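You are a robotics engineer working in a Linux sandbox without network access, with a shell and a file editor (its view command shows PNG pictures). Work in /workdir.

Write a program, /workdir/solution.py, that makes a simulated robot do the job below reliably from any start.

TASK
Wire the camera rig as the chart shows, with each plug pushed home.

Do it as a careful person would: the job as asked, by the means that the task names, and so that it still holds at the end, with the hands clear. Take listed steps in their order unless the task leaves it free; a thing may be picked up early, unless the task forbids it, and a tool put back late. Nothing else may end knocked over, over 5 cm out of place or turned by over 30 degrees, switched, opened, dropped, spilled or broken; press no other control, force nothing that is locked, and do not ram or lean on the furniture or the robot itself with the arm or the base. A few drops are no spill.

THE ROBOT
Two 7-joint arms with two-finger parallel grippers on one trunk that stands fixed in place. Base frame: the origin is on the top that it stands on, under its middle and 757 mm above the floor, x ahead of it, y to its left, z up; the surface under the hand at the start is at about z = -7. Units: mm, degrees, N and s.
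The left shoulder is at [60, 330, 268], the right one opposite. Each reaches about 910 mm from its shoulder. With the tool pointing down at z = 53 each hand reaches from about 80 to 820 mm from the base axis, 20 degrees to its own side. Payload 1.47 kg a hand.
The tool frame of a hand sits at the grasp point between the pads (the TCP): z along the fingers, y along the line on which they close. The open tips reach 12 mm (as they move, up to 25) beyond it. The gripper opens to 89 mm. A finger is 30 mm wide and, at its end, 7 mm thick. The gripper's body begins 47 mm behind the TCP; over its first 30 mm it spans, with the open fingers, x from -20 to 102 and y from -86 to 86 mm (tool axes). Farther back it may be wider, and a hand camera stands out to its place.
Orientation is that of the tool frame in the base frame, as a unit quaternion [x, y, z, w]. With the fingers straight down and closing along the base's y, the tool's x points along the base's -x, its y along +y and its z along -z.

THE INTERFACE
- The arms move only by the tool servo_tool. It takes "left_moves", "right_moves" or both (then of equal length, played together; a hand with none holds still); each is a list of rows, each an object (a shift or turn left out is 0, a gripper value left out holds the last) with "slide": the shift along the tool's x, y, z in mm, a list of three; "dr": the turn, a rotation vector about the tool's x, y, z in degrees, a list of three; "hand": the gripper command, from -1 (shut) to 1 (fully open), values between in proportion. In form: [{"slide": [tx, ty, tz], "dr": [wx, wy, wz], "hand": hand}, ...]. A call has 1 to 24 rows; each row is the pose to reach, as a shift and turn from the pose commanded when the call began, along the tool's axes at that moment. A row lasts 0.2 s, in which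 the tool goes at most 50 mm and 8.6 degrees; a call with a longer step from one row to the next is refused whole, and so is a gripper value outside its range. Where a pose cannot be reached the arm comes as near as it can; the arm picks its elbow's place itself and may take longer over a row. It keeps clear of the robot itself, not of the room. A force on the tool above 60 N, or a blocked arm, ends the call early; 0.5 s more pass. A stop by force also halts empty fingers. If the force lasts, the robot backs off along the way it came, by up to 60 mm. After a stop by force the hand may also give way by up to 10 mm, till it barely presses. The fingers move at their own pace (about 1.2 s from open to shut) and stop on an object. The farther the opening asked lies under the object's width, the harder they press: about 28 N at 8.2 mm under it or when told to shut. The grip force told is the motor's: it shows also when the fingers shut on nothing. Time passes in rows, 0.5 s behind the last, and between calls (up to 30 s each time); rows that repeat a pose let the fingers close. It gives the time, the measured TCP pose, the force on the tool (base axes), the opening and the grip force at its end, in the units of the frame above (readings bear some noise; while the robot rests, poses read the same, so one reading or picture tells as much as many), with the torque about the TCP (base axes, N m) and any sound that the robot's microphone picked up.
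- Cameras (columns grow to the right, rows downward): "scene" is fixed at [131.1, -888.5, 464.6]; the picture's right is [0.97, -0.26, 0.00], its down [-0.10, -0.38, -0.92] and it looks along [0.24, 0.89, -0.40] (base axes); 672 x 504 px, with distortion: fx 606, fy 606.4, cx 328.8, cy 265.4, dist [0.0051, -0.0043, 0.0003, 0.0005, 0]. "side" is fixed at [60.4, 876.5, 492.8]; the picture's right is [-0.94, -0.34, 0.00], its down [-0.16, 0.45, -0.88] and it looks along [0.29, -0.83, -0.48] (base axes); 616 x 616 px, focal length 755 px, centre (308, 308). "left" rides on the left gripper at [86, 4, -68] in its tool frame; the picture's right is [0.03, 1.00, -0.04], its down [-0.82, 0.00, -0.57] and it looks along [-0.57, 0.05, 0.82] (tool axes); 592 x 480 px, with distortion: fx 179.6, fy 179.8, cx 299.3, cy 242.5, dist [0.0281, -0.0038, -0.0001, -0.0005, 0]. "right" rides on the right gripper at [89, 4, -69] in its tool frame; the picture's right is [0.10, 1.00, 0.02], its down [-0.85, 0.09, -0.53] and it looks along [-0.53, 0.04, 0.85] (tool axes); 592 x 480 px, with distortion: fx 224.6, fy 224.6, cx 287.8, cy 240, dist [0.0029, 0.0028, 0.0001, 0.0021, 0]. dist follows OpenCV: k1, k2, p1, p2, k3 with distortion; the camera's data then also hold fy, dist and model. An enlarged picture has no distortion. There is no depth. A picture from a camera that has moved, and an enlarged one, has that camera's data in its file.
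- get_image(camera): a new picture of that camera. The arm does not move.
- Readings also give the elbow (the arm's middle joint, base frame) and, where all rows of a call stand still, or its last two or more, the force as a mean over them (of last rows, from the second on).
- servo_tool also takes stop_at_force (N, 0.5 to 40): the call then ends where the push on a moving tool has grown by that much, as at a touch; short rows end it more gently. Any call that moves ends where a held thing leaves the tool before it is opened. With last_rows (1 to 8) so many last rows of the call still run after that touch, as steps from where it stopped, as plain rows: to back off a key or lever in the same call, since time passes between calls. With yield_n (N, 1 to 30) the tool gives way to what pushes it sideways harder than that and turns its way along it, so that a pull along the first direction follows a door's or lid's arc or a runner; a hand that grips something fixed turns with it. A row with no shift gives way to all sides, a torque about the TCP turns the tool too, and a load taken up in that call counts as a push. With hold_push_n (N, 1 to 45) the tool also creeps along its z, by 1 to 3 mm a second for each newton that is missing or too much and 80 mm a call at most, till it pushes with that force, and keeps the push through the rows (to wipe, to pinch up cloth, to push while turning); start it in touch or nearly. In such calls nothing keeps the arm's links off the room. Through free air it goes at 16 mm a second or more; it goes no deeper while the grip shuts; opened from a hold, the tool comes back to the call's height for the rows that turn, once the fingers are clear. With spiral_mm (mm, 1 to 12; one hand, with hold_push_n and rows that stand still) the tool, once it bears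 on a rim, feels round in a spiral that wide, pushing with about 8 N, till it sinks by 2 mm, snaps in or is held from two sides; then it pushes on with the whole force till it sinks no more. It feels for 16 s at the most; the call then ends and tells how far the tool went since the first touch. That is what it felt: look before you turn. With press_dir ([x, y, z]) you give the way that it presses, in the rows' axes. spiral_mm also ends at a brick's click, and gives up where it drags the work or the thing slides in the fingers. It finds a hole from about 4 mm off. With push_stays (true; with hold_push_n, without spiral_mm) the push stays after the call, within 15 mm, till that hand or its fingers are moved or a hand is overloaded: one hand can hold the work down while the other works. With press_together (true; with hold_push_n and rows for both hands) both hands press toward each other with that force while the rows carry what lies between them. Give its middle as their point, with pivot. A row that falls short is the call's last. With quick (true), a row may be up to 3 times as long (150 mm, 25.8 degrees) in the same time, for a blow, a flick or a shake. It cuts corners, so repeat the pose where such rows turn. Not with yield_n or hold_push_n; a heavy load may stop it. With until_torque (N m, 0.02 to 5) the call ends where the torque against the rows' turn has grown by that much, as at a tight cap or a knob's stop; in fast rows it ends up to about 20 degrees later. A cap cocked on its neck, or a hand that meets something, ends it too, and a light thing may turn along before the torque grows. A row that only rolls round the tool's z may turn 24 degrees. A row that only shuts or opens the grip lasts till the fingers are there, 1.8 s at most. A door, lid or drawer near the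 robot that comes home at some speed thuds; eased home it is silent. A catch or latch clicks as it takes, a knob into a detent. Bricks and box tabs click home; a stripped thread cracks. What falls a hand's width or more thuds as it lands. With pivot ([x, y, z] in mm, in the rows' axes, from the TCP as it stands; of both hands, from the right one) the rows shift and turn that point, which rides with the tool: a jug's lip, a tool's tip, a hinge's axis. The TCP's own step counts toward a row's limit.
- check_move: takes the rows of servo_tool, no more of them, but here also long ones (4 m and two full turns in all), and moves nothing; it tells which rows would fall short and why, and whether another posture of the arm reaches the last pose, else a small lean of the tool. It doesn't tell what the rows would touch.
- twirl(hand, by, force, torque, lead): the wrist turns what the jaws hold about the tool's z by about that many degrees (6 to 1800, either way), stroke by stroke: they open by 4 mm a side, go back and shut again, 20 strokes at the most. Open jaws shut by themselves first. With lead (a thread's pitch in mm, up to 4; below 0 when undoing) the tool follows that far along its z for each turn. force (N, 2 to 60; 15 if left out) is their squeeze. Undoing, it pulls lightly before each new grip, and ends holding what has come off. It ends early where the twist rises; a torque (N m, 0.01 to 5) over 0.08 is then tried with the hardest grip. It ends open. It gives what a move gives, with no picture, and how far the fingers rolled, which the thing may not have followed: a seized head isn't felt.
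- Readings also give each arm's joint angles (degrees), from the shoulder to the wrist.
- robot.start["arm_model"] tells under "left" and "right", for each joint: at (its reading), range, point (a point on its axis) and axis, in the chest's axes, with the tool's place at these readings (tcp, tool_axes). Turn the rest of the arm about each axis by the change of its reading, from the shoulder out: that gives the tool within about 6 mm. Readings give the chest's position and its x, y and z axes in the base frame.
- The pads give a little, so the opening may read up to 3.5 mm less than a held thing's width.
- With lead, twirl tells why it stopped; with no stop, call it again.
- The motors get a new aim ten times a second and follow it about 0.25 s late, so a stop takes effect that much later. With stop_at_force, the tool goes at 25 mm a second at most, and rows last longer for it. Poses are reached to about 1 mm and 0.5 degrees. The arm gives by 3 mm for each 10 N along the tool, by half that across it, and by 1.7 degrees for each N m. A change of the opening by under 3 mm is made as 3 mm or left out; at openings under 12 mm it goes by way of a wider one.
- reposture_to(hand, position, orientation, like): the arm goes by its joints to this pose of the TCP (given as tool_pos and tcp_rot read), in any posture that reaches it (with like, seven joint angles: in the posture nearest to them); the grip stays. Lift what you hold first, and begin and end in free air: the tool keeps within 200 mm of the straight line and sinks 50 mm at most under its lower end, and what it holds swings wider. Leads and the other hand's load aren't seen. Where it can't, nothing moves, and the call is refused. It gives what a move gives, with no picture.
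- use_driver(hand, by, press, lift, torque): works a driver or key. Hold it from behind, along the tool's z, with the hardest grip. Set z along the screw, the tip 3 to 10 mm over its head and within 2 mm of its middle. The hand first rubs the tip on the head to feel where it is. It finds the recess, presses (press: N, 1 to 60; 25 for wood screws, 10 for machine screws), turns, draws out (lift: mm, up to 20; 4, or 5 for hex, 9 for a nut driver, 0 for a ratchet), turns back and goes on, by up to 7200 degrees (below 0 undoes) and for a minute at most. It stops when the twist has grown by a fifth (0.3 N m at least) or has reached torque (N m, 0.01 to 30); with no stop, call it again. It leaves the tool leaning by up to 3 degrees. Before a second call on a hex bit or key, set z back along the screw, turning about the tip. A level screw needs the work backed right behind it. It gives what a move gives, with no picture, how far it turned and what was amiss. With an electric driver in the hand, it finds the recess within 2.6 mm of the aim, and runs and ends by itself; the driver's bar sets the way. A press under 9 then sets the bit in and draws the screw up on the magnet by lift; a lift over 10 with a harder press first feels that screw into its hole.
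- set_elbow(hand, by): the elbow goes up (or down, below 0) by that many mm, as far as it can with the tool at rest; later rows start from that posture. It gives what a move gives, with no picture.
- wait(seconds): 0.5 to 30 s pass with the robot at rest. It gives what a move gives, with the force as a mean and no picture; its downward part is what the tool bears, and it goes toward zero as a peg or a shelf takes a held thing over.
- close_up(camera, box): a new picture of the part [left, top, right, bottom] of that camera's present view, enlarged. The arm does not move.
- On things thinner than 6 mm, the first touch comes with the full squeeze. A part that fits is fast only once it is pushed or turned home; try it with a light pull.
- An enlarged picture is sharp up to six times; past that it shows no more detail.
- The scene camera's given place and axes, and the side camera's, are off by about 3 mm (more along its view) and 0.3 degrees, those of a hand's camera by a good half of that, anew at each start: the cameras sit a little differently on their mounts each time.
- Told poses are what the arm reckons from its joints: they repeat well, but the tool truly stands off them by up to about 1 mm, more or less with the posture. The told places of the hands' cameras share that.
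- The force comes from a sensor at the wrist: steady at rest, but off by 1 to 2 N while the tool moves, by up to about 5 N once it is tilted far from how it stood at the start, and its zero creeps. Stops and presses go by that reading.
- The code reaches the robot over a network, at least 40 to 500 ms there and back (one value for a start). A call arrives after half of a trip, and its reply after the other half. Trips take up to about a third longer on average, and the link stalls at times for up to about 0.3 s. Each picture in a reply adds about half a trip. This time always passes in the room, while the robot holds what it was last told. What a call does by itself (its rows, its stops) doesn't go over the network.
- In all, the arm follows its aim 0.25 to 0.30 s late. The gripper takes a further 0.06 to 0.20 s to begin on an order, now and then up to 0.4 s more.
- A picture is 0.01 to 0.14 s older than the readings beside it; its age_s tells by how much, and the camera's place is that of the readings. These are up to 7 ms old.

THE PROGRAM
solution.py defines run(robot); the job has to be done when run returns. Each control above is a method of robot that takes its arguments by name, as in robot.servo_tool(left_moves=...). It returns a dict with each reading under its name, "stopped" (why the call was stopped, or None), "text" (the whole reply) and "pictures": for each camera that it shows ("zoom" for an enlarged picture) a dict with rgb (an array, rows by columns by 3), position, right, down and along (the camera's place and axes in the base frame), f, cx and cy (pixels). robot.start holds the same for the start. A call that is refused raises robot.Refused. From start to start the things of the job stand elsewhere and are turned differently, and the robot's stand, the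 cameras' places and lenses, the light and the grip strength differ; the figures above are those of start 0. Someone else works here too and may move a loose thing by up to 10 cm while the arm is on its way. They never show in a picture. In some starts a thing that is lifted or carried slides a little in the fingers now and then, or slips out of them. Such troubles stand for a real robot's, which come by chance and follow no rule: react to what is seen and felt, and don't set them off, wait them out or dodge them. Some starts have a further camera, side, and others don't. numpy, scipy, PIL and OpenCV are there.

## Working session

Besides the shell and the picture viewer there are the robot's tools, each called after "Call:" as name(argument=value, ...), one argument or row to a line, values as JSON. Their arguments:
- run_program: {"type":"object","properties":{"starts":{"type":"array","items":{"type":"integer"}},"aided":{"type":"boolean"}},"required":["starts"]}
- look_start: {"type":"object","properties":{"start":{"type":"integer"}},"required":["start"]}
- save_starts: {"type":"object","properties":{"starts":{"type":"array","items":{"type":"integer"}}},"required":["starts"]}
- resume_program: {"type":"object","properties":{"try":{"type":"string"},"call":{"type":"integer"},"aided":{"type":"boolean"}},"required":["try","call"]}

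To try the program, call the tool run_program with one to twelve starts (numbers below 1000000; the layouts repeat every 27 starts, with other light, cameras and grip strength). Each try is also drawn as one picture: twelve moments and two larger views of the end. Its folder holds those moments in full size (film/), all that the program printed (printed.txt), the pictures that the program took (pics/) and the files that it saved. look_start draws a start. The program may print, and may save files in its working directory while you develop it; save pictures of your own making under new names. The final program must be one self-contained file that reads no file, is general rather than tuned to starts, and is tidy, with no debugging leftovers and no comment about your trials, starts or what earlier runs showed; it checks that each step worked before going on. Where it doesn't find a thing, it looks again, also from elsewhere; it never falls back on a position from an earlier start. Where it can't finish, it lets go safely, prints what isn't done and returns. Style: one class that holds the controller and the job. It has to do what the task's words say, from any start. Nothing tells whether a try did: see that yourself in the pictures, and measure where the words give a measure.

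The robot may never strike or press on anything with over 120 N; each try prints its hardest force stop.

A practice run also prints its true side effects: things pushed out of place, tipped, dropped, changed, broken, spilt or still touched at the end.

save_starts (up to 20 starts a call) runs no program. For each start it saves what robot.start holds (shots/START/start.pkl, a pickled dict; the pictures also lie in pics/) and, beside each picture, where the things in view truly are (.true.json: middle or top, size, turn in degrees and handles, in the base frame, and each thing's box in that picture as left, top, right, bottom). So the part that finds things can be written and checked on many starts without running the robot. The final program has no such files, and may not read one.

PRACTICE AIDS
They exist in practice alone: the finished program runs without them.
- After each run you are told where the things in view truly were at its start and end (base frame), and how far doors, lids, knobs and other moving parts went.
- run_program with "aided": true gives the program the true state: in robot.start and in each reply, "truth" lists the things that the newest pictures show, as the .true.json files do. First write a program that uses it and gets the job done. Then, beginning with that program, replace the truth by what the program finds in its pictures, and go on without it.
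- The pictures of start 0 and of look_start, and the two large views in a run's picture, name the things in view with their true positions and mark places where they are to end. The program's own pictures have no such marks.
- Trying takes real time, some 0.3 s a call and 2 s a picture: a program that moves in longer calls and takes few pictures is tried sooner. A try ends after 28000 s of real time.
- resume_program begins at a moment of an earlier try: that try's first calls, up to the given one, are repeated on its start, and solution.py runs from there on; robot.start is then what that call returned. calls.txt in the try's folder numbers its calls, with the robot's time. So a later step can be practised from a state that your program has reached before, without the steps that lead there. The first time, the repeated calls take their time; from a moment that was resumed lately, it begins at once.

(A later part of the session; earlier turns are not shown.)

```bash
cd /workdir && sed -n 1,330p src/a_vision.py
```

```text
"""Wires the camera rig: six leads, each from its device to its socket on the controller.

The hand cameras find the rig, its sockets and the loose plugs. Each plug is taken from above,
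measured in the fingers, felt into its socket and pushed till it snaps; then it is looked at.
Lengths are in mm, angles in degrees and forces in N. The rig's frame has its origin on the mat
under the middle of the controller's face, x into the rig and y to the left. A pose is
(x, y, z, yaw, pitch, roll); a level hand has its fingers down and its camera behind them, and a
hand's yaw counts the whole turns of its wrist.
"""

from contextlib import suppress
from itertools import combinations, permutations, product
from types import SimpleNamespace as Record

import cv2
import numpy as np
from scipy import ndimage
from scipy.optimize import least_squares
from scipy.spatial.transform import Rotation

# The robot.
HANDS = ("left", "right")
SIDE = {"left": 1, "right": -1}
OTHER = {"left": "right", "right": "left"}
SHOULDER = {"left": np.array([60.0, 330.0]), "right": np.array([60.0, -330.0])}
FINGERS_DOWN = np.diag([-1.0, 1.0, -1.0])
FULL_OPENING = 89.0
TIP_REACH = 25.0
FINGER_WIDTH, FINGER_THICKNESS = 31.0, 7.0
UP = np.array([0.0, 0.0, 1.0])

# The parts at their nominal size; all of them share one scale, which is measured.
BODY_LENGTH, BOOT_LENGTH, BODY_HEIGHT = 32.0, 10.3, 12.5
CORD, CORD_LENGTH = 4.0, 400.0
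JACK = Record(round=True, width=12.6, pin=29.2, hole=(7.1, 7.1))
USB = Record(round=False, width=18.0, pin=9.0, hole=(12.75, 5.25))
BARREL = Record(round=True, width=12.6, pin=9.5, hole=(6.25, 6.25))
NETWORK = Record(round=False, width=18.0, pin=13.0, hole=(12.45, 8.75))
SMALL_JACK = Record(round=True, width=12.6, pin=13.5, hole=(4.25, 4.25))
PLUGS = {"red": JACK, "blue": USB, "black": BARREL, "green": NETWORK, "white": USB, "yellow": SMALL_JACK}
# Against the mat: the hue, how far that may be off, and the strength.
TINTS = {"red": (13, 26, 1.0), "yellow": (72, 18, 1.1), "green": (126, 22, 0.72), "blue": (235, 34, 0.48)}
GREY_HUE = 32.0

# The rig from left to right, which is the chart from top to bottom.
SOCKET_KINDS = (JACK, USB, BARREL, NETWORK, USB, SMALL_JACK)
DEVICE_NAMES = ("STOP BUTTON", "CAMERA A", "POWER", "NETWORK", "CAMERA B", "LOAD CELL")
PORT_NAMES = ("STOP", "USB 1", "DC IN", "LAN", "USB 2", "FORCE")
DEVICE_PLACES = np.array([390.0, 295.0, 200.0, -200.0, -295.0, -390.0])
PORT_PLACES = np.array([105.0, 63.0, 21.0, -21.0, -63.0, -105.0])
SOCKET_HEIGHT = 33.0

# The way of working.
REACH = (200.0, 690.0)  # from the shoulder, with the fingers straight down
ARM_ROOM, TRUNK_ROOM = 150.0, 125.0  # from the other shoulder, and from the robot's middle
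WOUND_UP, ELBOW_OUT = (100, 75, 100), (45, -65, -55)  # angles of an arm's three upper joints
TWIST = (-35.0, 385.0)  # of the hand, outward from the line from the shoulder
GRIP_BACK = 9.0  # of the fingers' middle behind the body's middle
GRIP_HEIGHT, CARRY_HEIGHT, HOVER_HEIGHT, FREE_HEIGHT = 26.0, 80.0, 150.0, 230.0  # of the TCP over the mat
LEAN = -20.0  # the pitch of a hand that works near the robot's foot
SAG = 0.5  # of a hand that feels its way ahead
NO_PLACE = 2000.0  # the cost of finding no place for a plug
WIDE_OPENING = 38.0  # for letting go on the mat
TOUCH_FORCE, DRAG_FORCE, SNAG_FORCE, PUSH_FORCE = 4.0, 6.0, 10.0, 48.0
CORD_STEP = 5.0  # between the points of a traced cord


# ---------------------------------------------------------------------------------- geometry

def turn(yaw, pitch=0.0, roll=0.0):
    """Axes with x toward the heading yaw, the nose up by pitch and the left side up by roll."""
    return Rotation.from_euler("ZYX", np.stack([yaw, -pitch, roll], -1), degrees=True).as_matrix()


def angles(axes):
    return Rotation.from_matrix(axes).as_euler("ZYX", degrees=True) * [1, -1, 1]


def make_pose(place, yaw, pitch=0.0, roll=0.0):
    return np.r_[place, yaw, pitch, roll].astype(float)


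def shifted(pose, ahead=0.0, left=0.0, up=0.0):
    return pose + np.r_[turn(pose[3]) @ [ahead, left, up], 0, 0, 0]


def at_height(pose, z):
    return np.r_[pose[:2], z, pose[3:]]


def flat(pose):
    """A pose as seen from above: (x, y, heading)."""
    return pose[[0, 1, 3]]


def distance(one, other):
    """The distance between two points or poses, as seen from above."""
    return float(np.linalg.norm(one[:2] - other[:2]))


def heading(vector):
    return float(np.degrees(np.arctan2(vector[1], vector[0])))


def wrap(angle, middle=0.0):
    return (angle - middle + 180.0) % 360.0 - 180.0 + middle


def ramp(value, zero, one):
    return np.clip((value - zero) / (one - zero), 0.0, 1.0)


def lattice(*axes):
    """Every combination of the values given for each axis, as rows."""
    return np.stack(np.meshgrid(*axes, indexing="ij"), -1).reshape(-1, len(axes)).astype(float)


def span(reach, step):
    return np.arange(-reach, reach + step / 2, step)


def intersect(rays):
    """The point nearest to rays that are given as (origin, point on the ray)."""
    matrix, vector = np.zeros((3, 3)), np.zeros(3)
    for origin, point in rays:
        way = (point - origin) / np.linalg.norm(point - origin)
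        across = np.eye(3) - np.outer(way, way)
        matrix += across
        vector += across @ origin
    return np.linalg.solve(matrix, vector)


# ----------------------------------------------------------------------------------- cameras

def make_view(picture, tcp, tool):
    """A hand camera's picture with its lens, its pose and the tool's pose."""
    return Record(
        rgb=np.asarray(picture["rgb"]),
        position=np.array(picture["position"], float),
        axes=np.array([picture["right"], picture["down"], picture["along"]], float),
        focal=np.array([picture["f"], picture.get("fy", picture["f"])], float),
        centre=np.array([picture["cx"], picture["cy"]], float),
        dist=np.array(picture.get("dist", np.zeros(5)), float),
        tcp=tcp,
        tool=tool,
    )


def remount(view, error):
    """The view with its camera shifted and turned by six numbers in the tool's axes."""
    fixed = Record(**vars(view))
    fixed.position = view.position + view.tool @ error[:3]
    fixed.axes = view.axes @ Rotation.from_rotvec(view.tool @ error[3:], degrees=True).as_matrix().T
    return fixed


def project(view, points):
    local = (np.asarray(points, float) - view.position) @ view.axes.T
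    flat = np.clip(local[..., :2] / np.maximum(local[..., 2:], 1e-3), -2.2, 2.2)
    if view.dist.any():
        k1, k2, p1, p2, k3 = view.dist
        x, y = flat[..., 0], flat[..., 1]
        r = np.minimum(x * x + y * y, 5.0)
        gain = 1 + r * (k1 + r * (k2 + r * k3))
        flat = np.stack([x * gain + 2 * p1 * x * y + p2 * (r + 2 * x * x),
                         y * gain + p1 * (r + 2 * y * y) + 2 * p2 * x * y], -1)
    return flat * view.focal + view.centre


def read(image, pixels):
    """The values of a one-channel image at (column, row) positions."""
    return ndimage.map_coordinates(image, [pixels[..., 1], pixels[..., 0]], order=1, mode="nearest")


def rectify(view, points):
    """The colours at a grid of points, and which of the points show above the finger tips."""
    pixels = project(view, points).astype(np.float32)
    height, width = view.rgb.shape[:2]
    seen = np.all((pixels > 1) & (pixels < [width - 2, height - 2]), axis=-1)
    rays = (points - view.position) @ view.tool
    eye = (view.position - view.tcp) @ view.tool
    seen &= rays[..., 0] * (TIP_REACH + 2 - eye[2]) > (FINGER_WIDTH / 2 + 2 - eye[0]) * rays[..., 2]
    return cv2.remap(view.rgb.astype(np.float32), pixels[..., 0], pixels[..., 1], cv2.INTER_LINEAR), seen


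def mount_error(view, opening):
    """How far the camera is off its given pose, from the open fingers' outline; None if unclear."""
    edges = []
    for side in (-1, 1):
        pad = side * opening / 2
        edges += [([15.0, pad + side * 7.1, z], [0, side, 0], [0, 0, 1]) for z in np.linspace(-3, 7, 8)]
        edges += [([15.0, pad + side * y, 9.66], [0, 0, 1], [0, 1, 0]) for y in np.linspace(3.6, 6, 5)]
        edges += [([x, pad, 10.65], [0, -side, 0], [1, 0, 0]) for x in np.linspace(-9, 9, 10)]
        edges += [([-15.47, pad, z], [0, -side, 0], [0, 0, 1]) for z in np.linspace(-14, 4, 8)]
    points, outward, along = (np.array(part, float) @ view.tool.T for part in zip(*edges))
    points += view.tcp
    light = cv2.GaussianBlur(view.rgb.astype(np.float32).mean(-1) + 20, (0, 0), 0.7)

    shifts = lattice(*[span(6.75, 0.75)] * 3)
    moved = points - (shifts @ view.tool.T)[:, None]
    ratio = read(light, project(view, moved + 0.8 * outward)) / read(light, project(view, moved - 0.8 * outward))
    error = np.r_[shifts[np.minimum(np.log(ratio), 0.7).mean(1).argmax()], 0, 0, 0]

    def misfit(trial, found, normal):
        off = ((project(remount(view, trial), points) - found) * normal).sum(1)
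        return np.r_[off / 0.4, trial[:3] / 2.0, trial[3:] / 0.2]

    for reach in (1.5, 0.8):
        fixed, steps = remount(view, error), span(reach, 0.05)
        profiles = read(light, project(fixed, points[:, None] + steps[:, None] * outward[:, None]))
        slope = ndimage.gaussian_filter1d(profiles, 3, axis=1, order=1, mode="nearest")
        found = project(fixed, points + steps[slope.argmax(1), None] * outward)
        normal = (project(fixed, points + along) - project(fixed, points))[:, ::-1] * [1, -1]
        normal /= np.linalg.norm(normal, axis=1, keepdims=True)
        fit = least_squares(misfit, error, loss="soft_l1", args=(found, normal))
        error = fit.x
    return error if np.percentile(np.abs(fit.fun[:-6]), 70) < 1.5 else None


# ------------------------------------------------------------------------------------ the rig

def rough_rig(views):
    """Finds the dark controller between two pale devices from above: (score, face's middle, yaw)."""
    step, best = 3.0, (-np.inf, None, None)
    ahead, left = np.meshgrid(np.arange(270, 750, step), np.arange(-620, 620, step), indexing="ij")

    def patch(image, depth, offset, half_depth, half_width):
        mean = cv2.blur(image, (int(2 * half_width / step) | 1, int(2 * half_depth / step) | 1))
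        return np.roll(mean, (-round(depth / step), -round(offset / step)), (0, 1))

    for yaw in span(24, 1.0):
        points = np.stack([ahead, left, np.full_like(ahead, 63.0)], -1) @ turn(yaw).T
        total, count = np.zeros(ahead.shape, np.float32), np.zeros(ahead.shape, np.float32)
        for view in views:
            colours, seen = rectify(view, points)
            light = np.log(colours.mean(-1) + 5)
            total += (light - np.median(light[seen])) * seen
            count += seen
        light = total / np.maximum(count, 1)
        score = 0.3 * (patch(light, -35, 0, 10, 130) + patch(light, 85, 0, 10, 130)) - patch(light, 33, 0, 33, 128)
        for place in DEVICE_PLACES[2:4]:
            score += 0.3 * patch(light, 35, place, 35, 37) - 0.1 * patch(light, 85, place, 10, 37)
        score, points = score[15:-35, 90:-90], points[15:-35, 90:-90]
        at = np.unravel_index(score.argmax(), score.shape)
        if score[at] > best[0]:
            best = (float(score[at]), points[at] * [1, 1, 0], float(yaw))
    return best


def chart_colours(view, strip):
    """The leads' colours in the chart's rows, from a strip of points down its middle; None if unclear."""
    colours, _ = rectify(view, strip)
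    r, g, b = np.log((colours + 8.0) / (np.median(colours, axis=(0, 1)) + 8.0)).mean(1).T
    tints = ndimage.gaussian_filter1d([r - 2 * g + b, g - np.maximum(r, b), b - np.maximum(r, g)], 2)
    red, green, blue = tints.argmax(1)
    if tints.max(1).min() < 0.15 or green <= red:
        return None
    row = round(3 * (blue - red) / (green - red))
    upper, lower = ("blue", "white") if row == 1 else ("white", "blue")
    return ("red", upper, "black", "green", lower, "yellow") if row in (1, 4) else None


def socket_match(view, middle, axes, kind, dark_face, reach, step):
    """How well a socket's hole and rim match at each place on the face within reach (across, up)."""
    margin = [int((size / 2 + 3.6) / step) for size in kind.hole]
    y, z = np.meshgrid(*[np.arange(-n, n + 1) * step for n in margin])
    if kind.round:
        outside = np.hypot(y, z) - kind.hole[0] / 2
    else:
        outside = np.maximum(np.abs(y) - kind.hole[0] / 2, np.abs(z) - kind.hole[1] / 2)
    rim, face = (0.5 + 0.5 * np.tanh((outside - edge) / 0.35) for edge in (0.0, 0.7))
    y, z = np.meshgrid(*[np.arange(-n - round(r / step), n + round(r / step) + 1) * step
                         for n, r in zip(margin, reach)])
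    colours, _ = rectify(view, middle + np.stack([0 * y, y, z], -1) @ axes.T)
    image, pattern = (colours.mean(-1), rim - 0.85 * face) if dark_face else (colours.max(-1), rim + 0.15 * face)
    return cv2.matchTemplate(image, pattern.astype(np.float32), cv2.TM_CCOEFF_NORMED)


def find_socket(view, guess, axes, kind, dark_face, reach):
    """The socket's middle on the face through guess, and how well it matches. axes bear the scale."""
    step = 0.1 if reach < 5 else 0.2
    match = socket_match(view, guess, axes, kind, dark_face, (reach, reach), step)
    row, column = np.unravel_index(match.argmax(), match.shape)
    offset = np.array([0, column - match.shape[1] // 2, row - match.shape[0] // 2]) * step
    return guess + axes @ offset, float(match.max())


def find_port_row(view, middle, axes):
    """Rough places of the controller's six sockets on a face that is only roughly known."""
    step = 0.4
    matches = [cv2.dilate(socket_match(view, middle, axes, kind, True, (160, 36), step), np.ones((5, 5)))
               for kind in SOCKET_KINDS]
    best, places = -np.inf, None
    for stretch, slant in lattice(1 + span(0.14, 0.01), span(0.05, 0.01)):
        offsets = np.outer(PORT_PLACES, [0, stretch, slant])
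        total = sum(np.roll(match, (-round(z / step), -round(y / step)), (0, 1))
                    for match, (_, y, z) in zip(matches, offsets))
        if total.max() > best:
            best = total.max()
            row, column = np.unravel_index(total.argmax(), total.shape)
            places = offsets + np.array([0, column - total.shape[1] // 2, row - total.shape[0] // 2]) * step
    return middle + places @ axes.T


def fit_ports(views, origin, yaw):
    """Triangulates the controller's sockets: their places, the rig's yaw and scale; None if unclear."""
    scale = 1.0
    guesses = [find_port_row(view, origin + SOCKET_HEIGHT * UP, turn(yaw)) for view in views]
    for _ in range(3):
        found = [[find_socket(view, place, turn(yaw) * scale, kind, True, 3.0)
                  for place, kind in zip(places, SOCKET_KINDS)] for view, places in zip(views, guesses)]
        points = np.array([intersect([(view.position, row[k][0]) for view, row in zip(views, found)])
                           for k in range(len(SOCKET_KINDS))])
        middle = points.mean(0)
        line = PORT_PLACES @ (points - middle) / (PORT_PLACES @ PORT_PLACES)
        scale, yaw = float(np.linalg.norm(line)), heading(line) - 90.0
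        guesses = [middle + np.outer(PORT_PLACES, line)] * len(views)
    quality = np.median([match for row in found for _, match in row])
    if quality < 0.6 or np.abs(points - guesses[0]).max() > 1.0 or abs(scale - 1) > 0.1:
        return None
    return Record(places=guesses[0], yaw=yaw, scale=scale)


def fit_device_socket(views, guess, axes, kind):
    """Triangulates a device's socket near guess; None if unclear."""
    found = [find_socket(view, guess, axes, kind, False, 8.0) for view in views]
    place = intersect([(view.position, point) for view, (point, _) in zip(views, found)])
    return place if min(match for _, match in found) > 0.45 and np.linalg.norm(place - guess) < 7 else None
```

```bash
cd /workdir && sed -n 330,545p src/a_vision.py; cat src/b_plan.py
```

```text
# ---------------------------------------------------------------------------------- the leads

def colour_shares(rgb, mat):
    """For each lead, a number that is 0 for the mat, in shade too, and 1 for the lead's colour."""
    r, g, b = np.moveaxis(np.log((rgb + 8.0) / (mat + 8.0)), -1, 0)
    light, strength, hue = (r + g + b) / 3, np.hypot(r - g, g - b), np.degrees(np.arctan2(g - b, r - g))
    shares = {colour: ramp(strength / full, 0.3, 0.65) * ramp(np.abs(wrap(hue - middle)), off + 12, off)
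              for colour, (middle, off, full) in TINTS.items()}
    off_grey = strength * np.abs(np.sin(np.radians(hue - GREY_HUE)))
    grey = ramp(r - b, 0.07, 0.16) * ramp(strength, 0.55, 0.42) * ramp(off_grey, 0.23, 0.15)
    dark = ramp(r - b, -0.02, 0.06) * ramp(strength, 0.5, 0.38) * ramp(light, -0.55, -0.8)
    shares["white"] = grey * ramp(light, -0.05, 0.2)
    shares["black"] = np.maximum(grey * ramp(light, -0.2, -0.5), dark)
    return shares


def mat_extent(colours, seen, step):
    """Which cells of a view from above lie within the edges of the mat."""
    logs = np.log(cv2.blur(colours, (5, 5)) + 8.0)
    blueness = logs[..., 2] - logs[..., 0]
    like_mat = seen & (np.abs(blueness - np.median(blueness[seen][::7])) < 0.1)
    solid = cv2.findNonZero(cv2.morphologyEx(like_mat.astype(np.uint8), cv2.MORPH_OPEN, np.ones([int(8 / step)] * 2)))
    hull = cv2.fillConvexPoly(np.zeros(seen.shape, np.uint8), cv2.convexHull(solid), 1)
    return seen & (cv2.erode(hull | ~seen, np.ones((3, 3))) > 0)


def make_plan(views, origin, yaw, depth, across, step, is_mat):
    """A view from straight above of the level through origin, with each lead's share of each cell."""
    x, y = np.meshgrid(np.arange(*depth, step), np.arange(*across, step))
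    points = origin + np.stack([x, y, 0 * x], -1) @ turn(yaw).T
    plan = Record(corner=points[0, 0], axes=turn(yaw), step=step, points=points, eye=views[0].position,
                  shares={colour: np.zeros(x.shape, np.float32) for colour in PLUGS})
    on_mat = is_mat(points)
    for view in views:
        colours, seen = rectify(view, points)
        seen &= on_mat
        if seen.sum() * step ** 2 < 2500:
            continue
        seen = mat_extent(colours, seen, step)
        colours[~seen] = np.median(colours[seen][::7], axis=0)
        small = cv2.resize(colours, None, fx=step / 3, fy=step / 3, interpolation=cv2.INTER_AREA)
        small = cv2.medianBlur(np.pad(small, ((20, 20), (20, 20), (0, 0)), "reflect").astype(np.uint8), 41)
        mat = cv2.resize(cv2.blur(small.astype(np.float32), (5, 5))[20:-20, 20:-20], x.shape[::-1])
        for colour, share in colour_shares(cv2.GaussianBlur(colours, (0, 0), 0.7), mat).items():
            plan.shares[colour][seen] = share[seen]
    plan.ridges = {colour: cv2.GaussianBlur(share, (0, 0), 1.0 / step) for colour, share in plan.shares.items()}
    plan.leads = np.max(list(plan.ridges.values()), axis=0)
    return plan


def cells(plan, points):
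    """(column, row) in a plan of points in the base frame."""
    return (points[..., :2] - plan.corner[:2]) @ plan.axes[:2, :2] / plan.step


def placed(poses, outline):
    """The points of an outline (ahead, left) at a pose (x, y, heading), or at each of many."""
    angle = np.radians(poses[..., 2:3])
    cos, sin = np.cos(angle), np.sin(angle)
    return np.stack([poses[..., 0:1] + cos * outline[:, 0] - sin * outline[:, 1],
                     poses[..., 1:2] + sin * outline[:, 0] + cos * outline[:, 1]], -1)


def erase(image, plan, pose, back, front, half_width):
    """Clears a rectangle at a pose (x, y, heading) in an image of the plan."""
    corners = np.array([[back, -half_width], [back, half_width], [front, half_width], [front, -half_width]])
    cv2.fillConvexPoly(image, cells(plan, placed(pose, corners)).round().astype(np.int32), 0)


def plug_pattern(kind, scale):
    """Points round a plug's middle, and weights that add up to about 1.3 where it lies."""
    half, side = BODY_LENGTH / 2, kind.width / 2
    parts = [
        (lattice(np.linspace(1 - half, half - 1, 11), np.linspace(0.9 - side, side - 0.9, 5)), 1.0),
        (lattice(-half - np.arange(2, 21, 2), [-1, 1]), 0.35),
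        (lattice(np.linspace(2 - half, half - 2, 8), [-side - 1.5, side + 1.5]), -0.3),
        (lattice(-half - np.array([4, 7, 10]), [-5.2, 5.2]), -0.25),
        (lattice(half + np.array([1.5, 3.5, 7, 12, 17]), [-4, -1.3, 1.3, 4]), -0.4),
    ]
    weights = np.concatenate([np.full(len(points), weight / len(points)) for points, weight in parts])
    return np.concatenate([points for points, _ in parts]) * scale, weights


def find_plugs(plan, colour, scale):
    """The plugs of that colour in a plan, best first, each with its body's middle and its heading."""
    share, kind, plugs = plan.shares[colour].copy(), PLUGS[colour], []
    outline, weights = plug_pattern(kind, scale)

    def scores(poses):
        return read(share, cells(plan, placed(poses, outline))) @ weights

    stride = max(1, round(2.0 / plan.step))
    for _ in range(4):
        bulk = cv2.GaussianBlur(share, (0, 0), 5.0 / plan.step)[::stride, ::stride].ravel()
        thickest = np.argsort(-bulk)[:600]
        seeds = plan.points[::stride, ::stride].reshape(-1, 3)[thickest[bulk[thickest] > 0.5], :2]
        if not len(seeds):
            break
        trials = np.concatenate([np.c_[seeds, np.full(len(seeds), angle)] for angle in range(0, 360, 10)])
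        pose = trials[scores(trials).argmax()]
        for step in (1.0, 0.5, 0.25):
            trials = pose + lattice(span(2 * step, step), span(2 * step, step), span(6 * step, 2 * step))
            fits = scores(trials)
            pose = trials[fits > fits.max() - 0.004].mean(0)
        if fits.max() < 0.75:
            break
        erase(share, plan, pose, -BODY_LENGTH / 2 - 2, BODY_LENGTH / 2 + 2, kind.width / 2 + 0.5)
        erase(share, plan, pose, -BODY_LENGTH / 2 - BOOT_LENGTH - 4, 0, 4.5)
        plugs.append(Record(colour=colour, pose=make_pose([*pose[:2], plan.corner[2]], wrap(pose[2])),
                            score=float(fits.max()), plan=plan))
    return sorted(plugs, key=lambda plug: -plug.score)


def plug_parts(kind, scale):
    """Points that span a plug's body, boot, pin and first bit of cord, round the body's middle."""
    bearings = np.radians(np.arange(7.5, 360, 15))
    circle = np.c_[np.cos(bearings), np.sin(bearings)]

    def ring(x, size, is_round):
        half = np.broadcast_to(size, 2) / 2
        radius = half[0] if is_round else 1.0
        return np.c_[np.full(len(circle), x), circle * radius + np.sign(circle) * (half - radius)]

    end, body, pin = BODY_LENGTH / 2, np.array([kind.width, BODY_HEIGHT]), np.array(kind.hole) - 0.75
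    parts = [
        [ring(side * (end - back), body - 2 + 2 * back, kind.round) for side in (-1, 1) for back in (0, 1)],
        [ring(-end, 7.9, True), ring(-end - BOOT_LENGTH, 5.2, True)],
        [ring(end + kind.pin - back, pin - (back == 0) * 1.5 * kind.round, kind.round) for back in (0, 1, kind.pin)],
        [ring(-end, CORD, True), ring(-end - 3 * BOOT_LENGTH, CORD, True)],
    ]
    return [np.concatenate(rings) * scale for rings in parts]


def plug_outline(view, kind, scale, middle, axes):
    """Points of a plug, in its own frame, that make its outline in a view, and their outward ways."""
    hulls, points, normals = [], [], []
    for part in plug_parts(kind, scale):
        pixels = project(view, middle + part @ axes.T).astype(np.float32)
        order = cv2.convexHull(pixels, returnPoints=False)[:, 0]
        hulls.append((part[np.r_[order, order[0]]], pixels[np.r_[order, order[0]]]))
    per_mm = view.focal[0] / ((middle - view.position) @ view.axes[2])
    for corners, pixels in hulls[:3]:
        run = np.r_[0, np.cumsum(np.linalg.norm(np.diff(pixels, axis=0), axis=1))]
        for at in np.arange(0.1, run[-1], 0.8 * per_mm):
            k = np.searchsorted(run, at) - 1
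            part, way = (at - run[k]) / (run[k + 1] - run[k]), pixels[k + 1] - pixels[k]
            normal = np.array([way[1], -way[0]]) / np.linalg.norm(way) * per_mm
            outside = (pixels[k] + part * way + 0.7 * normal).tolist()
            if all(cv2.pointPolygonTest(other, outside, False) < 0 for _, other in hulls):
                points.append(corners[k] + part * (corners[k + 1] - corners[k]))
                normals.append(normal)
    return np.array(points), np.array(normals)


def edge_meter(view, middle, axes):
    """A function that tells how strong the edges from a thing to the mat are, at pixels of a view."""
    logs = np.log(cv2.GaussianBlur(view.rgb.astype(np.float32), (0, 0), 1.0) + 8.0)
    images = [logs.mean(-1), 2 * (logs[..., 0] - logs[..., 1]), 2 * (logs[..., 1] - logs[..., 2])]
    behind = project(view, middle + lattice(np.arange(-55, -18, 3), span(40, 3), [0]) @ axes.T)
    light = read(images[0], behind)
    images = [image - np.median(read(image, behind)[light >= np.percentile(light, 25)]) for image in images]
    solid = np.maximum(ramp(np.hypot(*images[1:]), 0.1, 0.36), ramp(images[0], -0.8, -1.2))

    def contrast(at, outward, reach):
        step = sum((read(image, at + reach * outward) - read(image, at - reach * outward)) ** 2 for image in images)
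        return np.sqrt(step) * ramp(read(solid, at - 0.8 * outward) - read(solid, at + 0.8 * outward), 0.1, 0.45)

    return contrast


def fit_plug(views, kind, scale, guess, trials, doubt, held=False):
    """Fits a plug's outline to the edges in the views; the sides of a held plug don't count.

    trials are rough changes of the guessed pose to start from, in its own axes; doubt is how far
    each of the six may well be off. Gives the pose, the change and the share of the outline seen.
    """
    base = turn(*guess[3:])
    meters = [edge_meter(view, guess[:3], base) for view in views]

    def moved(change):
        return guess[:3] + change[..., :3] @ base.T, base @ turn(*change[..., 3:].T)

    def outline(view, change):
        points, normals = plug_outline(view, kind, scale, *moved(change))
        shank = np.abs(points[:, 0] / scale - (BODY_LENGTH + kind.pin) / 2) < kind.pin / 2 - 3
        keep = ~(held & (shank | (np.abs(points[:, 1]) > kind.width / 2 * scale - 1.2)))
        return points[keep], normals[keep]

    def pixels(view, points, change):
        middle, axes = moved(change)
        return project(view, middle[..., None, :] + points @ np.swapaxes(axes, -1, -2))

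    def misfit(change, edges):
        offs = [((pixels(edge.view, edge.points, change) - edge.found) * edge.normals).sum(1)
                / (edge.normals ** 2).sum(1) for edge in edges]
        return np.concatenate([edge.weight * np.arctan(off / 0.5) for edge, off in zip(edges, offs)] + [change / doubt])

    rough = -0.003 * ((trials / doubt) ** 2).sum(1)
    for view, contrast in zip(views, meters):
        points, normals = outline(view, trials.mean(0))
        rough += ramp(contrast(pixels(view, points[::2], trials), normals[::2], 0.7), 0.1, 0.4).mean(1)
    change = trials[rough.argmax()]
    for reach in (1.5, 1.0, 0.6):
        edges, steps = [], span(reach, 0.05)
        for view, contrast in zip(views, meters):
            points, normals = outline(view, change)
            lines = pixels(view, points, change)[:, None] + steps[:, None] * normals[:, None]
            profiles = ndimage.gaussian_filter1d(contrast(lines, normals[:, None], 0.3), 2, axis=1)
            best = profiles.argmax(1)
            edges.append(Record(view=view, points=points, normals=normals, found=lines[np.arange(len(best)), best],
                                weight=ramp(profiles.max(1), 0.08, 0.25), near=np.abs(steps[best]) < 0.5))
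        change = least_squares(misfit, change, args=(edges,), max_nfev=15).x
    middle, axes = moved(change)
    return Record(pose=make_pose(middle, *angles(axes)), change=change,
                  seen=float(np.mean([(edge.weight * edge.near).mean() for edge in edges])))


def fit_loose_plug(views, kind, scale, guess):
    """The pose of a plug that may lie raised, tilted or rolled, from one view behind and one beside it."""
    level = fit_plug(views[:1], kind, scale, guess, lattice(span(9, 1), span(3, 1), [0], span(6, 2), [0], [0]),
                     np.array([5, 3, 0.1, 5, 0.1, 0.1]))
    to_eye = (views[0].position - level.pose[:3]) @ turn(level.pose[3])
    fits = []
    for roll in (0,) if kind.round else (0, 30, -30, 60, -60, 90):
        trials = lattice(span(1.5, 1.5), span(2.4, 1.2), np.arange(0, 22, 3), [0], span(30, 6), [roll])
        trials[:, :2] += np.outer(trials[:, 2], to_eye[:2] / to_eye[2])
        fits.append(fit_plug(views, kind, scale, level.pose, trials, np.array([15, 8, 10, 5, 15, 60])))
        if fits[-1].seen > 0.75:
            break
    return max(fits, key=lambda fit: fit.seen - 0.03 * (abs(fit.pose[5]) > 20))


def follow(plan, colour, start, length):
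    """Poses (x, y, heading) along a cord, backward from a start and under other leads, as far as it shows."""
    bends, behind = span(24, 3.0), lattice(-CORD_STEP * np.arange(0.5, 4.1, 0.5), [0])
    path, lost, shown = [start], 0, 1
    while len(path) * CORD_STEP < length and lost < 4:
        trials = path[-1] + lattice([0], [0], bends)
        own, any_lead = (read(image, cells(plan, placed(trials, behind))) @ np.linspace(0.22, 0.03, len(behind))
                         for image in (plan.ridges[colour], plan.leads))
        best = (own + 0.35 * (any_lead - own) * (own.max() < 0.4) - 0.002 * np.abs(bends)).argmax()
        path.append(np.r_[placed(trials[best], behind)[1], trials[best, 2]])
        if own[best] > 0.2:
            lost, shown = 0, len(path)
        else:
            lost += 0.3 if any_lead[best] > 0.5 else 1
    return np.array(path[:shown])


def trace_cord(plug):
    """Poses (x, y, heading toward the plug) along the half of a cord that is next to a plug."""
    start = shifted(on_plan(plug.plan, plug.pose), -BODY_LENGTH / 2 - BOOT_LENGTH)
    return follow(plug.plan, plug.colour, flat(start), CORD_LENGTH / 2)


def cord_ends(plan, colour):
    """The two ends of the longest run of a cord in a plan, as stand-ins for plugs that don't show."""
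    ridge, longest, about = plan.ridges[colour], [], [0, 0, 180]
    seeds = plan.points[ridge > 0.7][:, :2]
    for seed in seeds[::len(seeds) // 30 + 1]:
        trials = np.r_[seed, 0] + lattice([0], [0], np.arange(0, 180, 6))
        start = trials[read(ridge, cells(plan, placed(trials, lattice(span(14, 2), [0])))).sum(1).argmax()]
        run = np.vstack([follow(plan, colour, start + about, CORD_LENGTH)[:0:-1] - about,
                         follow(plan, colour, start, CORD_LENGTH)])
        longest = max(longest, run, key=len)
    runs = (longest, longest[::-1] + about) if len(longest) > 15 else ()
    return [Record(colour=colour, pose=make_pose([*run[0, :2], plan.corner[2]], wrap(run[0, 2])), score=0.0,
                   plan=plan, cord=run[5:45]) for run in runs]


def buried(plug):
    """How far behind a plug's middle its lead runs under other ones."""
    plan, pose = plug.plan, on_plan(plug.plan, plug.pose)
    others = np.max([share for colour, share in plan.shares.items() if colour != plug.colour], axis=0)
    hidden = cv2.blur(others - plan.shares[plug.colour], [int(2.5 / plan.step)] * 2)
    body = np.arange(2 - BODY_LENGTH / 2, BODY_LENGTH / 2 + BOOT_LENGTH, 2.0)
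    half_widths = np.where(body < BODY_LENGTH / 2 - 1, PLUGS[plug.colour].width / 2 - 2.5, 0)
    points = [placed(flat(pose), lattice([-back], np.linspace(-half, half, 5)))
              for back, half in zip(body, half_widths)]
    points += list(placed(plug.cord[:28], lattice(span(2, 1), [0])))
    behind = np.r_[body, BODY_LENGTH / 2 + BOOT_LENGTH + CORD_STEP * np.arange(len(points) - len(body))]
    return behind[read(hidden, cells(plan, np.array(points))).max(1) > 0.3]


def is_overlaid(plug):
    """Whether another lead lies over a plug where the fingers would take it."""
    return np.count_nonzero(np.abs(buried(plug) - GRIP_BACK) < FINGER_WIDTH / 2 + 2) > 0


def find_cord(plan, colour, guess):
    """The stretch of a cord (x, y, heading) that lies nearest to a guess; None if there is none."""
    offsets = lattice(span(12, 0.5), span(20, 4))
    trials = np.c_[placed(guess, offsets[:, :1] * [0, 1]), guess[2] + offsets[:, 1]]
    support = read(plan.shares[colour], cells(plan, placed(trials, lattice(span(14, 2), span(2, 1))))).mean(1)
    best = (support - np.abs(offsets) @ [0.01, 0.002]).argmax()
    return trials[best] if support[best] > 0.45 else None


def on_plan(plan, pose):
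    """The pose at which a thing shows in a plan, if it stands higher than the plan's level."""
    ray = pose[:3] - plan.eye
    return make_pose(plan.eye + ray * (plan.corner[2] - plan.eye[2]) / ray[2], pose[3])


def is_left_end(plug, other):
    """Whether a plug is the left one once its lead is laid as a plain U that opens toward the rig."""
    mine, theirs = (cord[:26][-1] for cord in (plug.cord, other.cord))
    chord = heading(theirs - mine)
    return mine[2] - theirs[2] + wrap(chord - mine[2] - 180) + wrap(theirs[2] - chord) > 0


# ----------------------------------------------------------------------------------- planning

def stretch(hand, pose):
    return float(np.linalg.norm(pose[:2] - SHOULDER[hand]))


def strain(hand, pose):
    """0 for a pose that the arm takes with ease, growing to 1 at the limits of its reach and twist."""
    twist = SIDE[hand] * (pose[3] - heading(pose[:2] - SHOULDER[hand]))
    lean = pose[4] * np.cos(np.radians(twist))
    radius = stretch(hand, pose) - lean * (5.0 if lean > 0 else 2.5)
    return max(0.0, 1 - min((twist - TWIST[0]) / 25, (TWIST[1] - twist) / 25,
                            (radius - REACH[0]) / 25, (REACH[1] - radius) / 120,
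                            (stretch(OTHER[hand], pose) - ARM_ROOM) / 35, (np.hypot(*pose[:2]) - TRUNK_ROOM) / 25))


def wound(pose, like):
    """The pose with so many whole turns added that its yaw comes nearest to like."""
    return np.r_[pose[:3], wrap(pose[3], like), pose[4:]]


def holds(pose):
    """Each hand that can take a pose, with the pose as that hand's wrist would be wound."""
    ways = [(hand, wound(pose, SIDE[hand] * like)) for hand in HANDS for like in (0, 360)]
    return [(hand, way) for hand, way in ways if strain(hand, way) <= 1]


def waypoints(hand, start, goal, pace):
    """Poses from start to goal, a row apart, on a line that bends round the shoulder."""
    way = goal - start
    count = int(max(np.linalg.norm(way[:3]) / pace, np.linalg.norm(way[3:]) / 7.0)) + 1
    poses = start + np.outer(np.arange(1, count + 1) / count, way)
    least = min(stretch(hand, start), stretch(hand, goal), REACH[0] + 30)
    for pose in poses:
        pose[:2] = SHOULDER[hand] + (pose[:2] - SHOULDER[hand]) * np.clip(least / stretch(hand, pose), 1, 1.3)
    return list(poses)


def hand_outline(pose, opening):
    """Points on the underside of the fingers, the gripper and its camera at a pose."""
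    half, edge = opening / 2, FINGER_WIDTH / 2
    levels = [(-edge, edge, half + FINGER_THICKNESS, 0), (-edge, edge, half + 12, 15), (-edge, edge, half + 20, 30),
              (-edge, edge, 48, 45), (-edge, edge, 64, 60), (-22, 22, 52, 72), (-38, 38, 52, 105),
              (0, 62, 18, 98), (-112, 0, 22, 88)]
    points = np.concatenate([lattice(np.linspace(back, front, 5), np.linspace(-side, side, 7), [height - TIP_REACH])
                             for back, front, side, height in levels])
    return pose[:3] + points @ turn(*pose[3:]).T


def clutter(plan, plug, cord=()):
    """An image of the plan that is 1 on all leads, but for one plug and the given poses of its cord."""
    own, kind = plan.shares[plug.colour].copy(), PLUGS[plug.colour]
    pose, end = flat(on_plan(plan, plug.pose)), BODY_LENGTH / 2 + 3
    erase(own, plan, pose, -end, end, kind.width / 2 + 1.5)
    erase(own, plan, pose, -end - BOOT_LENGTH, 0, 5.0)
    for stretch_of_cord in cord:
        erase(own, plan, stretch_of_cord, -4, 4, CORD / 2 + 1.2)
    others = np.max([share for colour, share in plan.shares.items() if colour != plug.colour], axis=0)
    erase(others, plan, pose, end - 5, end + kind.pin, kind.hole[0] / 2 + 1.0)
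    return np.maximum(own, cv2.morphologyEx(others, cv2.MORPH_OPEN, np.ones([int(2.5 / plan.step)] * 2)))


def covered(image, plan, poses, back, front, sides, step=1.0):
    """The area that is set in an image of the plan, within a rectangle at each of the poses."""
    points = lattice(np.arange(back, front + 0.1, step), np.arange(min(sides), max(sides) + 0.1, step))
    return step * step * read(image, cells(plan, placed(poses, points))).sum(-1)


def landings(plan, plug, cord, grip, width, wary):
    """Ways to put the open fingers down at a grip, or to slide them to a plug, as (pose, opening), best first.

    They keep off other plugs and the plug's own cord; if wary, off other cords too.
    """
    strangers = clutter(plan, plug, cord)
    own, block = clutter(plan, plug) - strangers, np.ones([int(7 / plan.step)] * 2)
    bulk = cv2.blur(cv2.dilate(cv2.morphologyEx(strangers, cv2.MORPH_OPEN, block), block), block.shape)
    obstacles, ways, reach = bulk + strangers * (1.0 if wary else 0.15), [], FINGER_WIDTH / 2 + 2
    for ahead, *gaps in lattice(np.arange(-55, 46, 5) if width > 2 * CORD else [0], [2.0, 4.5], [2.0, 4.5]):
        pose = flat(shifted(grip, ahead, TIP_REACH * np.sin(np.radians(grip[5]))))
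        inner = width / 2 + np.array(gaps)
        cost = max(0.8 * ahead, -0.3 * ahead) + 12 * (ahead != 0) + 2 * (9 - sum(gaps))
        cost += covered(strangers, plan, pose, -reach, reach, inner * [1, -1]) * (1.0 if wary else 0.3)
        for sides in (inner[:, None] + [-1, FINGER_THICKNESS + 1]) * [[1], [-1]]:
            cost += covered(obstacles, plan, pose, -reach, reach, sides)
            cost += covered(own, plan, pose, -reach, max(0, -ahead), sides)
        ways.append((cost, shifted(grip, ahead, (gaps[0] - gaps[1]) / 2), inner.sum()))
    return [way[1:] for way in sorted(ways, key=lambda way: way[0])]


def hanging_loop(ends, ahead):
    """About where a lead comes to lie that is plugged in at both ends, as points seen from above."""
    sag = 290 - 0.5 * np.linalg.norm(ends[0] - ends[1])
    t = np.linspace(0, 1, 60)[:, None]
    loop = ends[0] + (ends[1] - ends[0]) * t * t * (3 - 2 * t) - ahead * (42 + 3 * sag * t * (1 - t))
    return np.vstack([ends[0], loop, ends[1]])[:, :2]


def harm(loop, plugs, others):
    """How much it covers, sweeps and drags another lead if a lead is first brought from plugs to loop."""
    swept = cv2.convexHull(np.vstack([loop] + [plug.cord[:, :2] for plug in plugs]).astype(np.float32))
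    cost = 0.0
    for other in others:
        depths = np.array([cv2.pointPolygonTest(swept, point[:2].tolist(), True) for point in other.cord])
        inside, clearance = ramp(depths, -25, 10), np.linalg.norm(loop - other.pose[:2], axis=1).min()
        cost += 0.5 * inside[0] + 0.3 * inside.mean() + ramp(clearance, 50, 15)
    for plug in plugs if others else []:
        along = cells(plug.plan, placed(plug.cord, lattice(span(2, 1), [0])))
        hidden = read(plug.plan.shares[others[0].colour], along) * (1 - read(plug.plan.shares[plug.colour], along))
        cost += 0.7 * ramp(hidden.sum(), 1.5, 4)
    return cost


def lead_order(loops, plugs):
    """The order of the leads in which the earlier ones upset the later ones least; slack ones first."""
    costs = {(first, later): harm(loops[first], plugs[first], plugs[later])
             + np.linalg.norm(loops[first][0] - loops[first][-1]) / 300 for first, later in permutations(loops, 2)}
    return min(permutations(loops), key=lambda order: sum(costs[pair] for pair in combinations(order, 2)))
```

```bash
cd /workdir && cat tmp/lg.sh; grep -n -B6 -A4 REFUSED runs/024_start68/log.txt | grep -v free_place | cut -c1-260 | head -40; cat runs/024_start68/printed.txt | tail -5
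```

```text
#!/bin/bash
# lg.sh run from to
d=$(printf "/workdir/runs/%03d_start%s" ${1%.*} ${1#*.})
awk -F'[][ ]' -v a=$2 -v b=$3 '$2>=a && $2<=b' $d/log.txt | sed -E "s/(left|right) joints allow a turn[^]]*\]//; s/stops so far[^N]*N//; s/$([ -z "$4" ] && echo 'J \[[^]]*\]' || echo ZZZ)//; s/'stop_at_force': //; s/ +/ /g; s/\((left|right) hand\): //; s/the force on the tool changed by as much as was asked.*/FORCE/; s/the (left|right) tool went since the first touch/went/; s/, / /g" | cut -c1-210
384-[324 809] < push True
385-[324 809] < insert True
386-[325 811]    . l 1  [512.1, 238.2, 41.8] F [0.1, -0.3, 0.2] w 22.4 0.1 J [-54, 41, 68, 126, -54, 50, -140]
387-[326 819]    . l 16 {'stop_at_force': np.float64(6.0)} [514.5, 239.2, 221.7] F [0.1, -0.5, 0.2] w 22.4 0.0 J [-74, 34, 98, 117, -35, 71, -151]
388-[327 821]    . l 6  [406.4, 143.3, 368.9] F [-0.1, 0.0, 0.3] w 22.4 0.1 J [-72, 26, 117, 101, -18, 99, -141]
389-[328 823]    . l 2  [406.7, 143.9, 369.1] F [0.0, -0.5, 0.4] w 22.4 0.1 J [-72, 27, 117, 101, -18, 99, -141]
390:[329 823] REFUSED reposture_to it found no way there; nothing moved
391-[330 824]    . l 1  [406.2, 145.4, 370.1] F [0.0, -0.7, 0.3] w 22.4 0.1 J [-72, 27, 117, 101, -18, 99, -141]
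392-[332 824] < search [{colour=red pose=[462.7 60.7 -3.9 -60.1 0. 0. ] score=1.30}]
393-[332 824] > plug_in [{colour=red pose=[462.7 60.7 -3.9 -60.1 0. 0. ] score=1.30}, {name=STOP colour=red place=[495.8 -47.1 24. ] filled=False}]
394-[333 828]    . l 7  [433.8, 95.9, 139.6] F [0.2, -0.6, 0.1] w 22.4 0.0 J [-52, 27, 88, 129, -33, 56, -153]
All twelve plugs are home.
```

```bash
cd /workdir && tmp/lg.sh 24.68 600 700 | grep -v free_place | sed -E 's/( -?[0-9.]+\/[0-9]+){10,}//' | cut -c1-200 | head -70; sed -n 1,60p tmp/show.py
```

```text
[600 1467] . r 9 {4.0} [333.9 -133.5 15.5] F [-0.1 0.1 0.7] w 17.3 0.0 stopped in row 9 FORCE
[601 1469] . r 1 [333.9 -133.6 15.5] F [0.0 0.3 0.4] w 2.7 23.7 
[601 1469] < grip True
[601 1469] < fetch {hand=right grip=[ 333.7 -133.9 14.8 40.2 0. 0. ] part=cord direct=False roll=0.00 back_out=162.30 behind=186.30 drag=True cost=9.59 slide=0.00}
[602 1476] . r 17 {6.0} [221.6 -9.1 24.7] F [0.3 0.3 0.0] w 2.7 24.4 
[603 1478] . r 1 [221.3 -9.3 24.5] F [0.1 0.4 0.0] w 20.0 0.0 
[604 1487] . r 17 {np.float64(6.0)} [222.4 -9.4 220.1] F [-0.4 0.3 0.1] w 20.0 0.1 
[605 1489] . r 9 [361.1 -151.5 369.6] F [0.2 0.7 0.4] w 20.0 0.2 
[606 1491] . r 2 [360.8 -151.4 369.2] F [0.1 0.6 0.3] w 20.0 0.1 
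[607 1493] . r 0 [360.8 -151.2 368.9] F [-0.1 0.4 0.2] w 20.0 0.1 
[608 1494] . r 1 [360.9 -151.4 370.2] F [0.1 0.4 0.2] w 20.0 0.0 
[611 1499] . r 12 [280.9 -590.8 280.4] F [-0.1 0.5 0.1] w 20.0 0.0 
[612 1504] . l 13 [405.4 146.7 369.4] F [0.0 0.2 0.0] w 28.4 0.2 
[614 1504] < search [{colour=white pose=[ 307.6 -237.9 -3.9 -28.4 0. 0. ] score=1.25} {colour=white pose=[360.7 -51.8 -3.9 13.1 0. 0. ] score=1.18}]
[614 1504] > plug_in [{colour=white pose=[360.7 -51.8 -3.9 13.1 0. 0. ] score=1.18} {name=USB 2 colour=white place=[ 472.2 -215.8 22.9] filled=False}]
[615 1510] . l 13 [281.2 588.9 281.2] F [0.2 0.1 0.3] w 28.4 0.1 
[616 1514] . r 15 [352.3 -55.2 139.7] F [-0.1 0.5 0.2] w 20.0 0.0 
[618 1517] . r 3 [334.1 22.7 139.6] F [0.0 0.2 0.0] w 20.0 0.0 
[619 1517] fit close_look [-4.7 -0.4 4. 1.1 1. 43. ] 0.79 true None
[619 1517] < close_look {colour=white pose=[362. -50.8 0.1 15.2 1. 43. ]}
[619 1517] landing 120 [0. 0. 0.] 9.0
[621 1520] . r 1 [334.3 22.9 139.6] F [0.0 0.3 0.0] w 30.8 0.2 
[622 1523] . r 8 [357.0 -69.5 41.6] F [-0.3 0.0 -0.1] w 30.8 0.1 
[623 1526] . r 10 {4.0} [356.5 -62.8 24.9] F [0.7 -0.1 1.8] w 31.3 0.2 stopped in row 10 FORCE
[624 1527] . r 1 [356.4 -62.9 25.0] F [-0.1 0.3 1.1] w 18.9 23.9 
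[624 1527] < grip True
[624 1527] < fetch {hand=right grip=[355.2 -61.2 20.3 15.2 1. 22. ] part=body direct=True roll=0.00 back_out=0 behind=0 drag=False cost=0.42 slide=0.00 middle=[ 8.2 0. -27. ]}
[625 1538] . r 13 {10.0} [383.1 -201.1 42.6] F [-0.2 0.3 0.1] w 18.9 24.4 
[625 1538] < carry True
[626 1538] fit look_in_hand [-2. 0.1 0.4 0. -4.2 2.3] 0.82 true None
[626 1538] < look_in_hand {tip=[ 31.4 0.1 -28.5] pitch=-4.15}
[627 1541] . r 6 {10.0} [435.7 -210.0 52.1] F [0.2 0.8 0.3] w 18.9 23.4 
[628 1544] . r 11 {4.0} [442.1 -211.4 51.0] F [-1.4 0.5 0.1] w 18.9 23.7 stopped in row 11 FORCE
[629 1556] . r 3 {'hold_push_n': 6.0 'spiral_mm': 4} [441.1 -212.3 61.2] F [-4.9 3.0 -0.1] w 18.9 23.7 went: [-1.2 -0.7 10.3]
[629 1556] < push False
[630 1560] . r 13 [387.2 -203.8 43.2] F [0.1 0.3 0.1] w 18.9 23.6 
[631 1560] fit look_in_hand [-2.4 0.4 0.1 -0.1 -4.1 1.8] 0.75 true None
[631 1560] < look_in_hand {tip=[ 31. 0.4 -28.8] pitch=-4.08}
[632 1563] . r 5 {10.0} [434.4 -210.4 52.2] F [-0.3 0.3 0.0] w 18.9 23.8 
[633 1566] . r 13 {4.0} [440.2 -210.6 52.2] F [-0.3 1.0 -2.3] w 18.9 23.6 stopped in row 9 FORCE
[634 1584] . r 3 {'hold_push_n': 6.0 'spiral_mm': 4} [443.8 -211.3 52.1] F [-7.4 10.6 2.6] w 18.9 24.0 went: [1.1 0.0 1.0]
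[635 1585] . r 1 [442.8 -211.6 51.2] F [-15.1 9.3 6.2] w 18.9 24.3 
[636 1586] . r 1 [442.7 -211.8 51.2] F [-18.5 10.3 4.9] w 18.9 24.0 
[637 1587] . r 1 [442.8 -211.8 51.2] F [-24.2 9.8 6.7] w 18.9 23.6 
[638 1588] . r 1 [442.9 -211.9 51.3] F [-28.3 11.7 6.6] w 18.9 23.8 
[639 1590] . r 1 [442.7 -211.8 51.1] F [-33.6 12.5 6.8] w 18.9 24.1 
[640 1591] . r 1 [442.8 -211.8 51.1] F [-37.4 13.0 5.2] w 18.9 23.6 
[641 1592] . r 1 [442.8 -212.0 51.2] F [-37.0 14.9 4.2] w 18.9 23.9 
[642 1593] . r 1 [442.6 -211.9 50.9] F [-40.9 14.8 9.9] w 18.9 23.5 
[643 1594] . r 1 [442.8 -212.0 51.1] F [-37.1 17.4 3.4] w 18.9 23.9 
[644 1595] . r 1 [442.7 -211.8 50.9] F [-39.9 16.6 8.4] w 18.9 23.9 
[645 1596] . r 1 [442.9 -211.8 51.1] F [-38.0 17.0 6.5] w 18.9 24.2 
[646 1597] . r 1 [442.9 -211.9 51.1] F [-38.8 17.0 6.7] w 18.9 24.0 
[647 1599] . r 1 [442.7 -211.6 51.1] F [-3.1 0.0 1.0] w 18.9 23.8 stopped in row 1 the arm was blocked; the commanded pose is now the measured one
[648 1600] . r 1 [443.0 -211.7 51.1] F [-9.3 0.9 6.1] w 18.9 23.5 
[649 1601] . r 1 [442.9 -211.9 51.1] F [-13.8 3.0 6.3] w 18.9 23.7 
[650 1602] . r 1 [443.0 -212.0 51.2] F [-17.9 6.6 3.6] w 18.9 24.0 
[651 1603] . r 1 [443.0 -211.9 51.1] F [-23.4 8.5 6.5] w 18.9 24.4 
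[652 1605] . r 1 [443.0 -211.7 51.1] F [-27.4 10.1 5.5] w 18.9 23.9 
[653 1606] . r 1 [442.8 -211.9 51.0] F [-32.6 10.8 6.1] w 18.9 23.7 
[654 1607] . r 1 [443.0 -211.9 51.1] F [-35.5 12.2 4.4] w 18.9 23.9 
[655 1608] . r 1 [443.2 -211.8 51.2] F [-39.5 12.5 9.3] w 18.9 24.4 
[656 1609] . r 1 [442.9 -211.6 50.8] F [-38.0 14.6 5.4] w 18.9 24.0 
[657 1610] . r 1 [443.0 -211.8 51.0] F [-38.5 14.4 7.4] w 18.4 24.0 
[658 1611] . r 1 [442.9 -211.9 50.8] F [-36.7 16.8 3.0] w 18.4 23.7 
[659 1612] . r 1 [443.0 -211.9 50.9] F [-39.9 16.4 9.8] w 18.9 23.8 
[660 1614] . r 1 [443.1 -211.7 51.0] F [-38.1 16.1 6.5] w 18.9 23.3 
[661 1615] . r 1 [443.0 -211.5 51.1] F [-1.6 0.8 -1.9] w 18.9 24.1 stopped in row 1 the arm was blocked; the commanded pose is now the measured one
[662 1616] . r 1 [443.2 -211.7 51.0] F [-9.6 1.7 6.3] w 18.9 23.7 
[663 1618] . r 1 [443.2 -211.7 51.0] F [-13.4 3.7 5.9] w 18.4 23.5 
exec(open('/workdir/tmp/dev.py').read())
# usage: show.py out cols w h run:call[mode],...   modes: p plan, l labels, f fit, r raw
out,cols,w,h=sys.argv[1],*map(int,sys.argv[2:5]); ims=[]
for a in sys.argv[5:]:
    k,cs=a.split(':'); run=rundir(k); E=events(run)
    for c in cs.split(','):
        mode=c[-1]; n=int(c[:-1])
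        if mode=='r':
            n=min(picmap(run),key=lambda c:abs(c-n)); f=picmap(run)[n]; im=cv2.imread(f); im=np.clip(im*min(2.2,90/im.mean()),0,255).astype(np.uint8)
            if 'scene' not in f and 'side' not in f: im=im[::-1,::-1].copy()
        elif mode in 'fg':
            e=min((e for e in E if e['tag']=='fit'),key=lambda e:abs(e['call']-n)); n=e['call']
            im=drawfit(full(run,e['views'][-(mode=='g')]),e['kind'],e['scale'],e['fit'])[::-1,::-1].copy()
        else:
            e=min((e for e in E if e['tag']=='plan' and (e['where']=='overview')==(mode in 'pl')),key=lambda e:abs(e['call']-n)); n=e['call']
            plan,V=replan(run,e); P=[p for c in PLUGS for p in find_plugs(plan,c,e['rig'].scale)]
            im=drawplan(plan,P if mode in 'pc' else (),V if mode in 'pc' else None)
            if mode=='l':
                for p in P:
                    for q in cells(plan,trace_cord(p)): cv2.circle(im,tuple(q.astype(int).tolist()),1,(255,255,0),-1)
            for L in E:
                if L['tag']=='landing' and L['call']==e['call']:
                    _,pose,op=L['way'][:3]
                    for s in(-1,1):
                        q=cells(plan,placed(pose[[0,1,3]],np.array([[-15.5,s*op/2],[15.5,s*op/2],[15.5,s*(op/2+7)],[-15.5,s*(op/2+7)]])))
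                        cv2.polylines(im,[q.astype(np.int32)],True,(0,128,255),1)
            im=up(im)
        s=min(w/im.shape[1],h/im.shape[0]); cv2.putText(im,f'{k}:{n}',(3,int(16/s)),0,0.55/s,(0,255,255),max(1,int(1.3/s))); ims.append(im)
sheet('/workdir/tmp/'+out+'.png',ims,cols,w,h)
```

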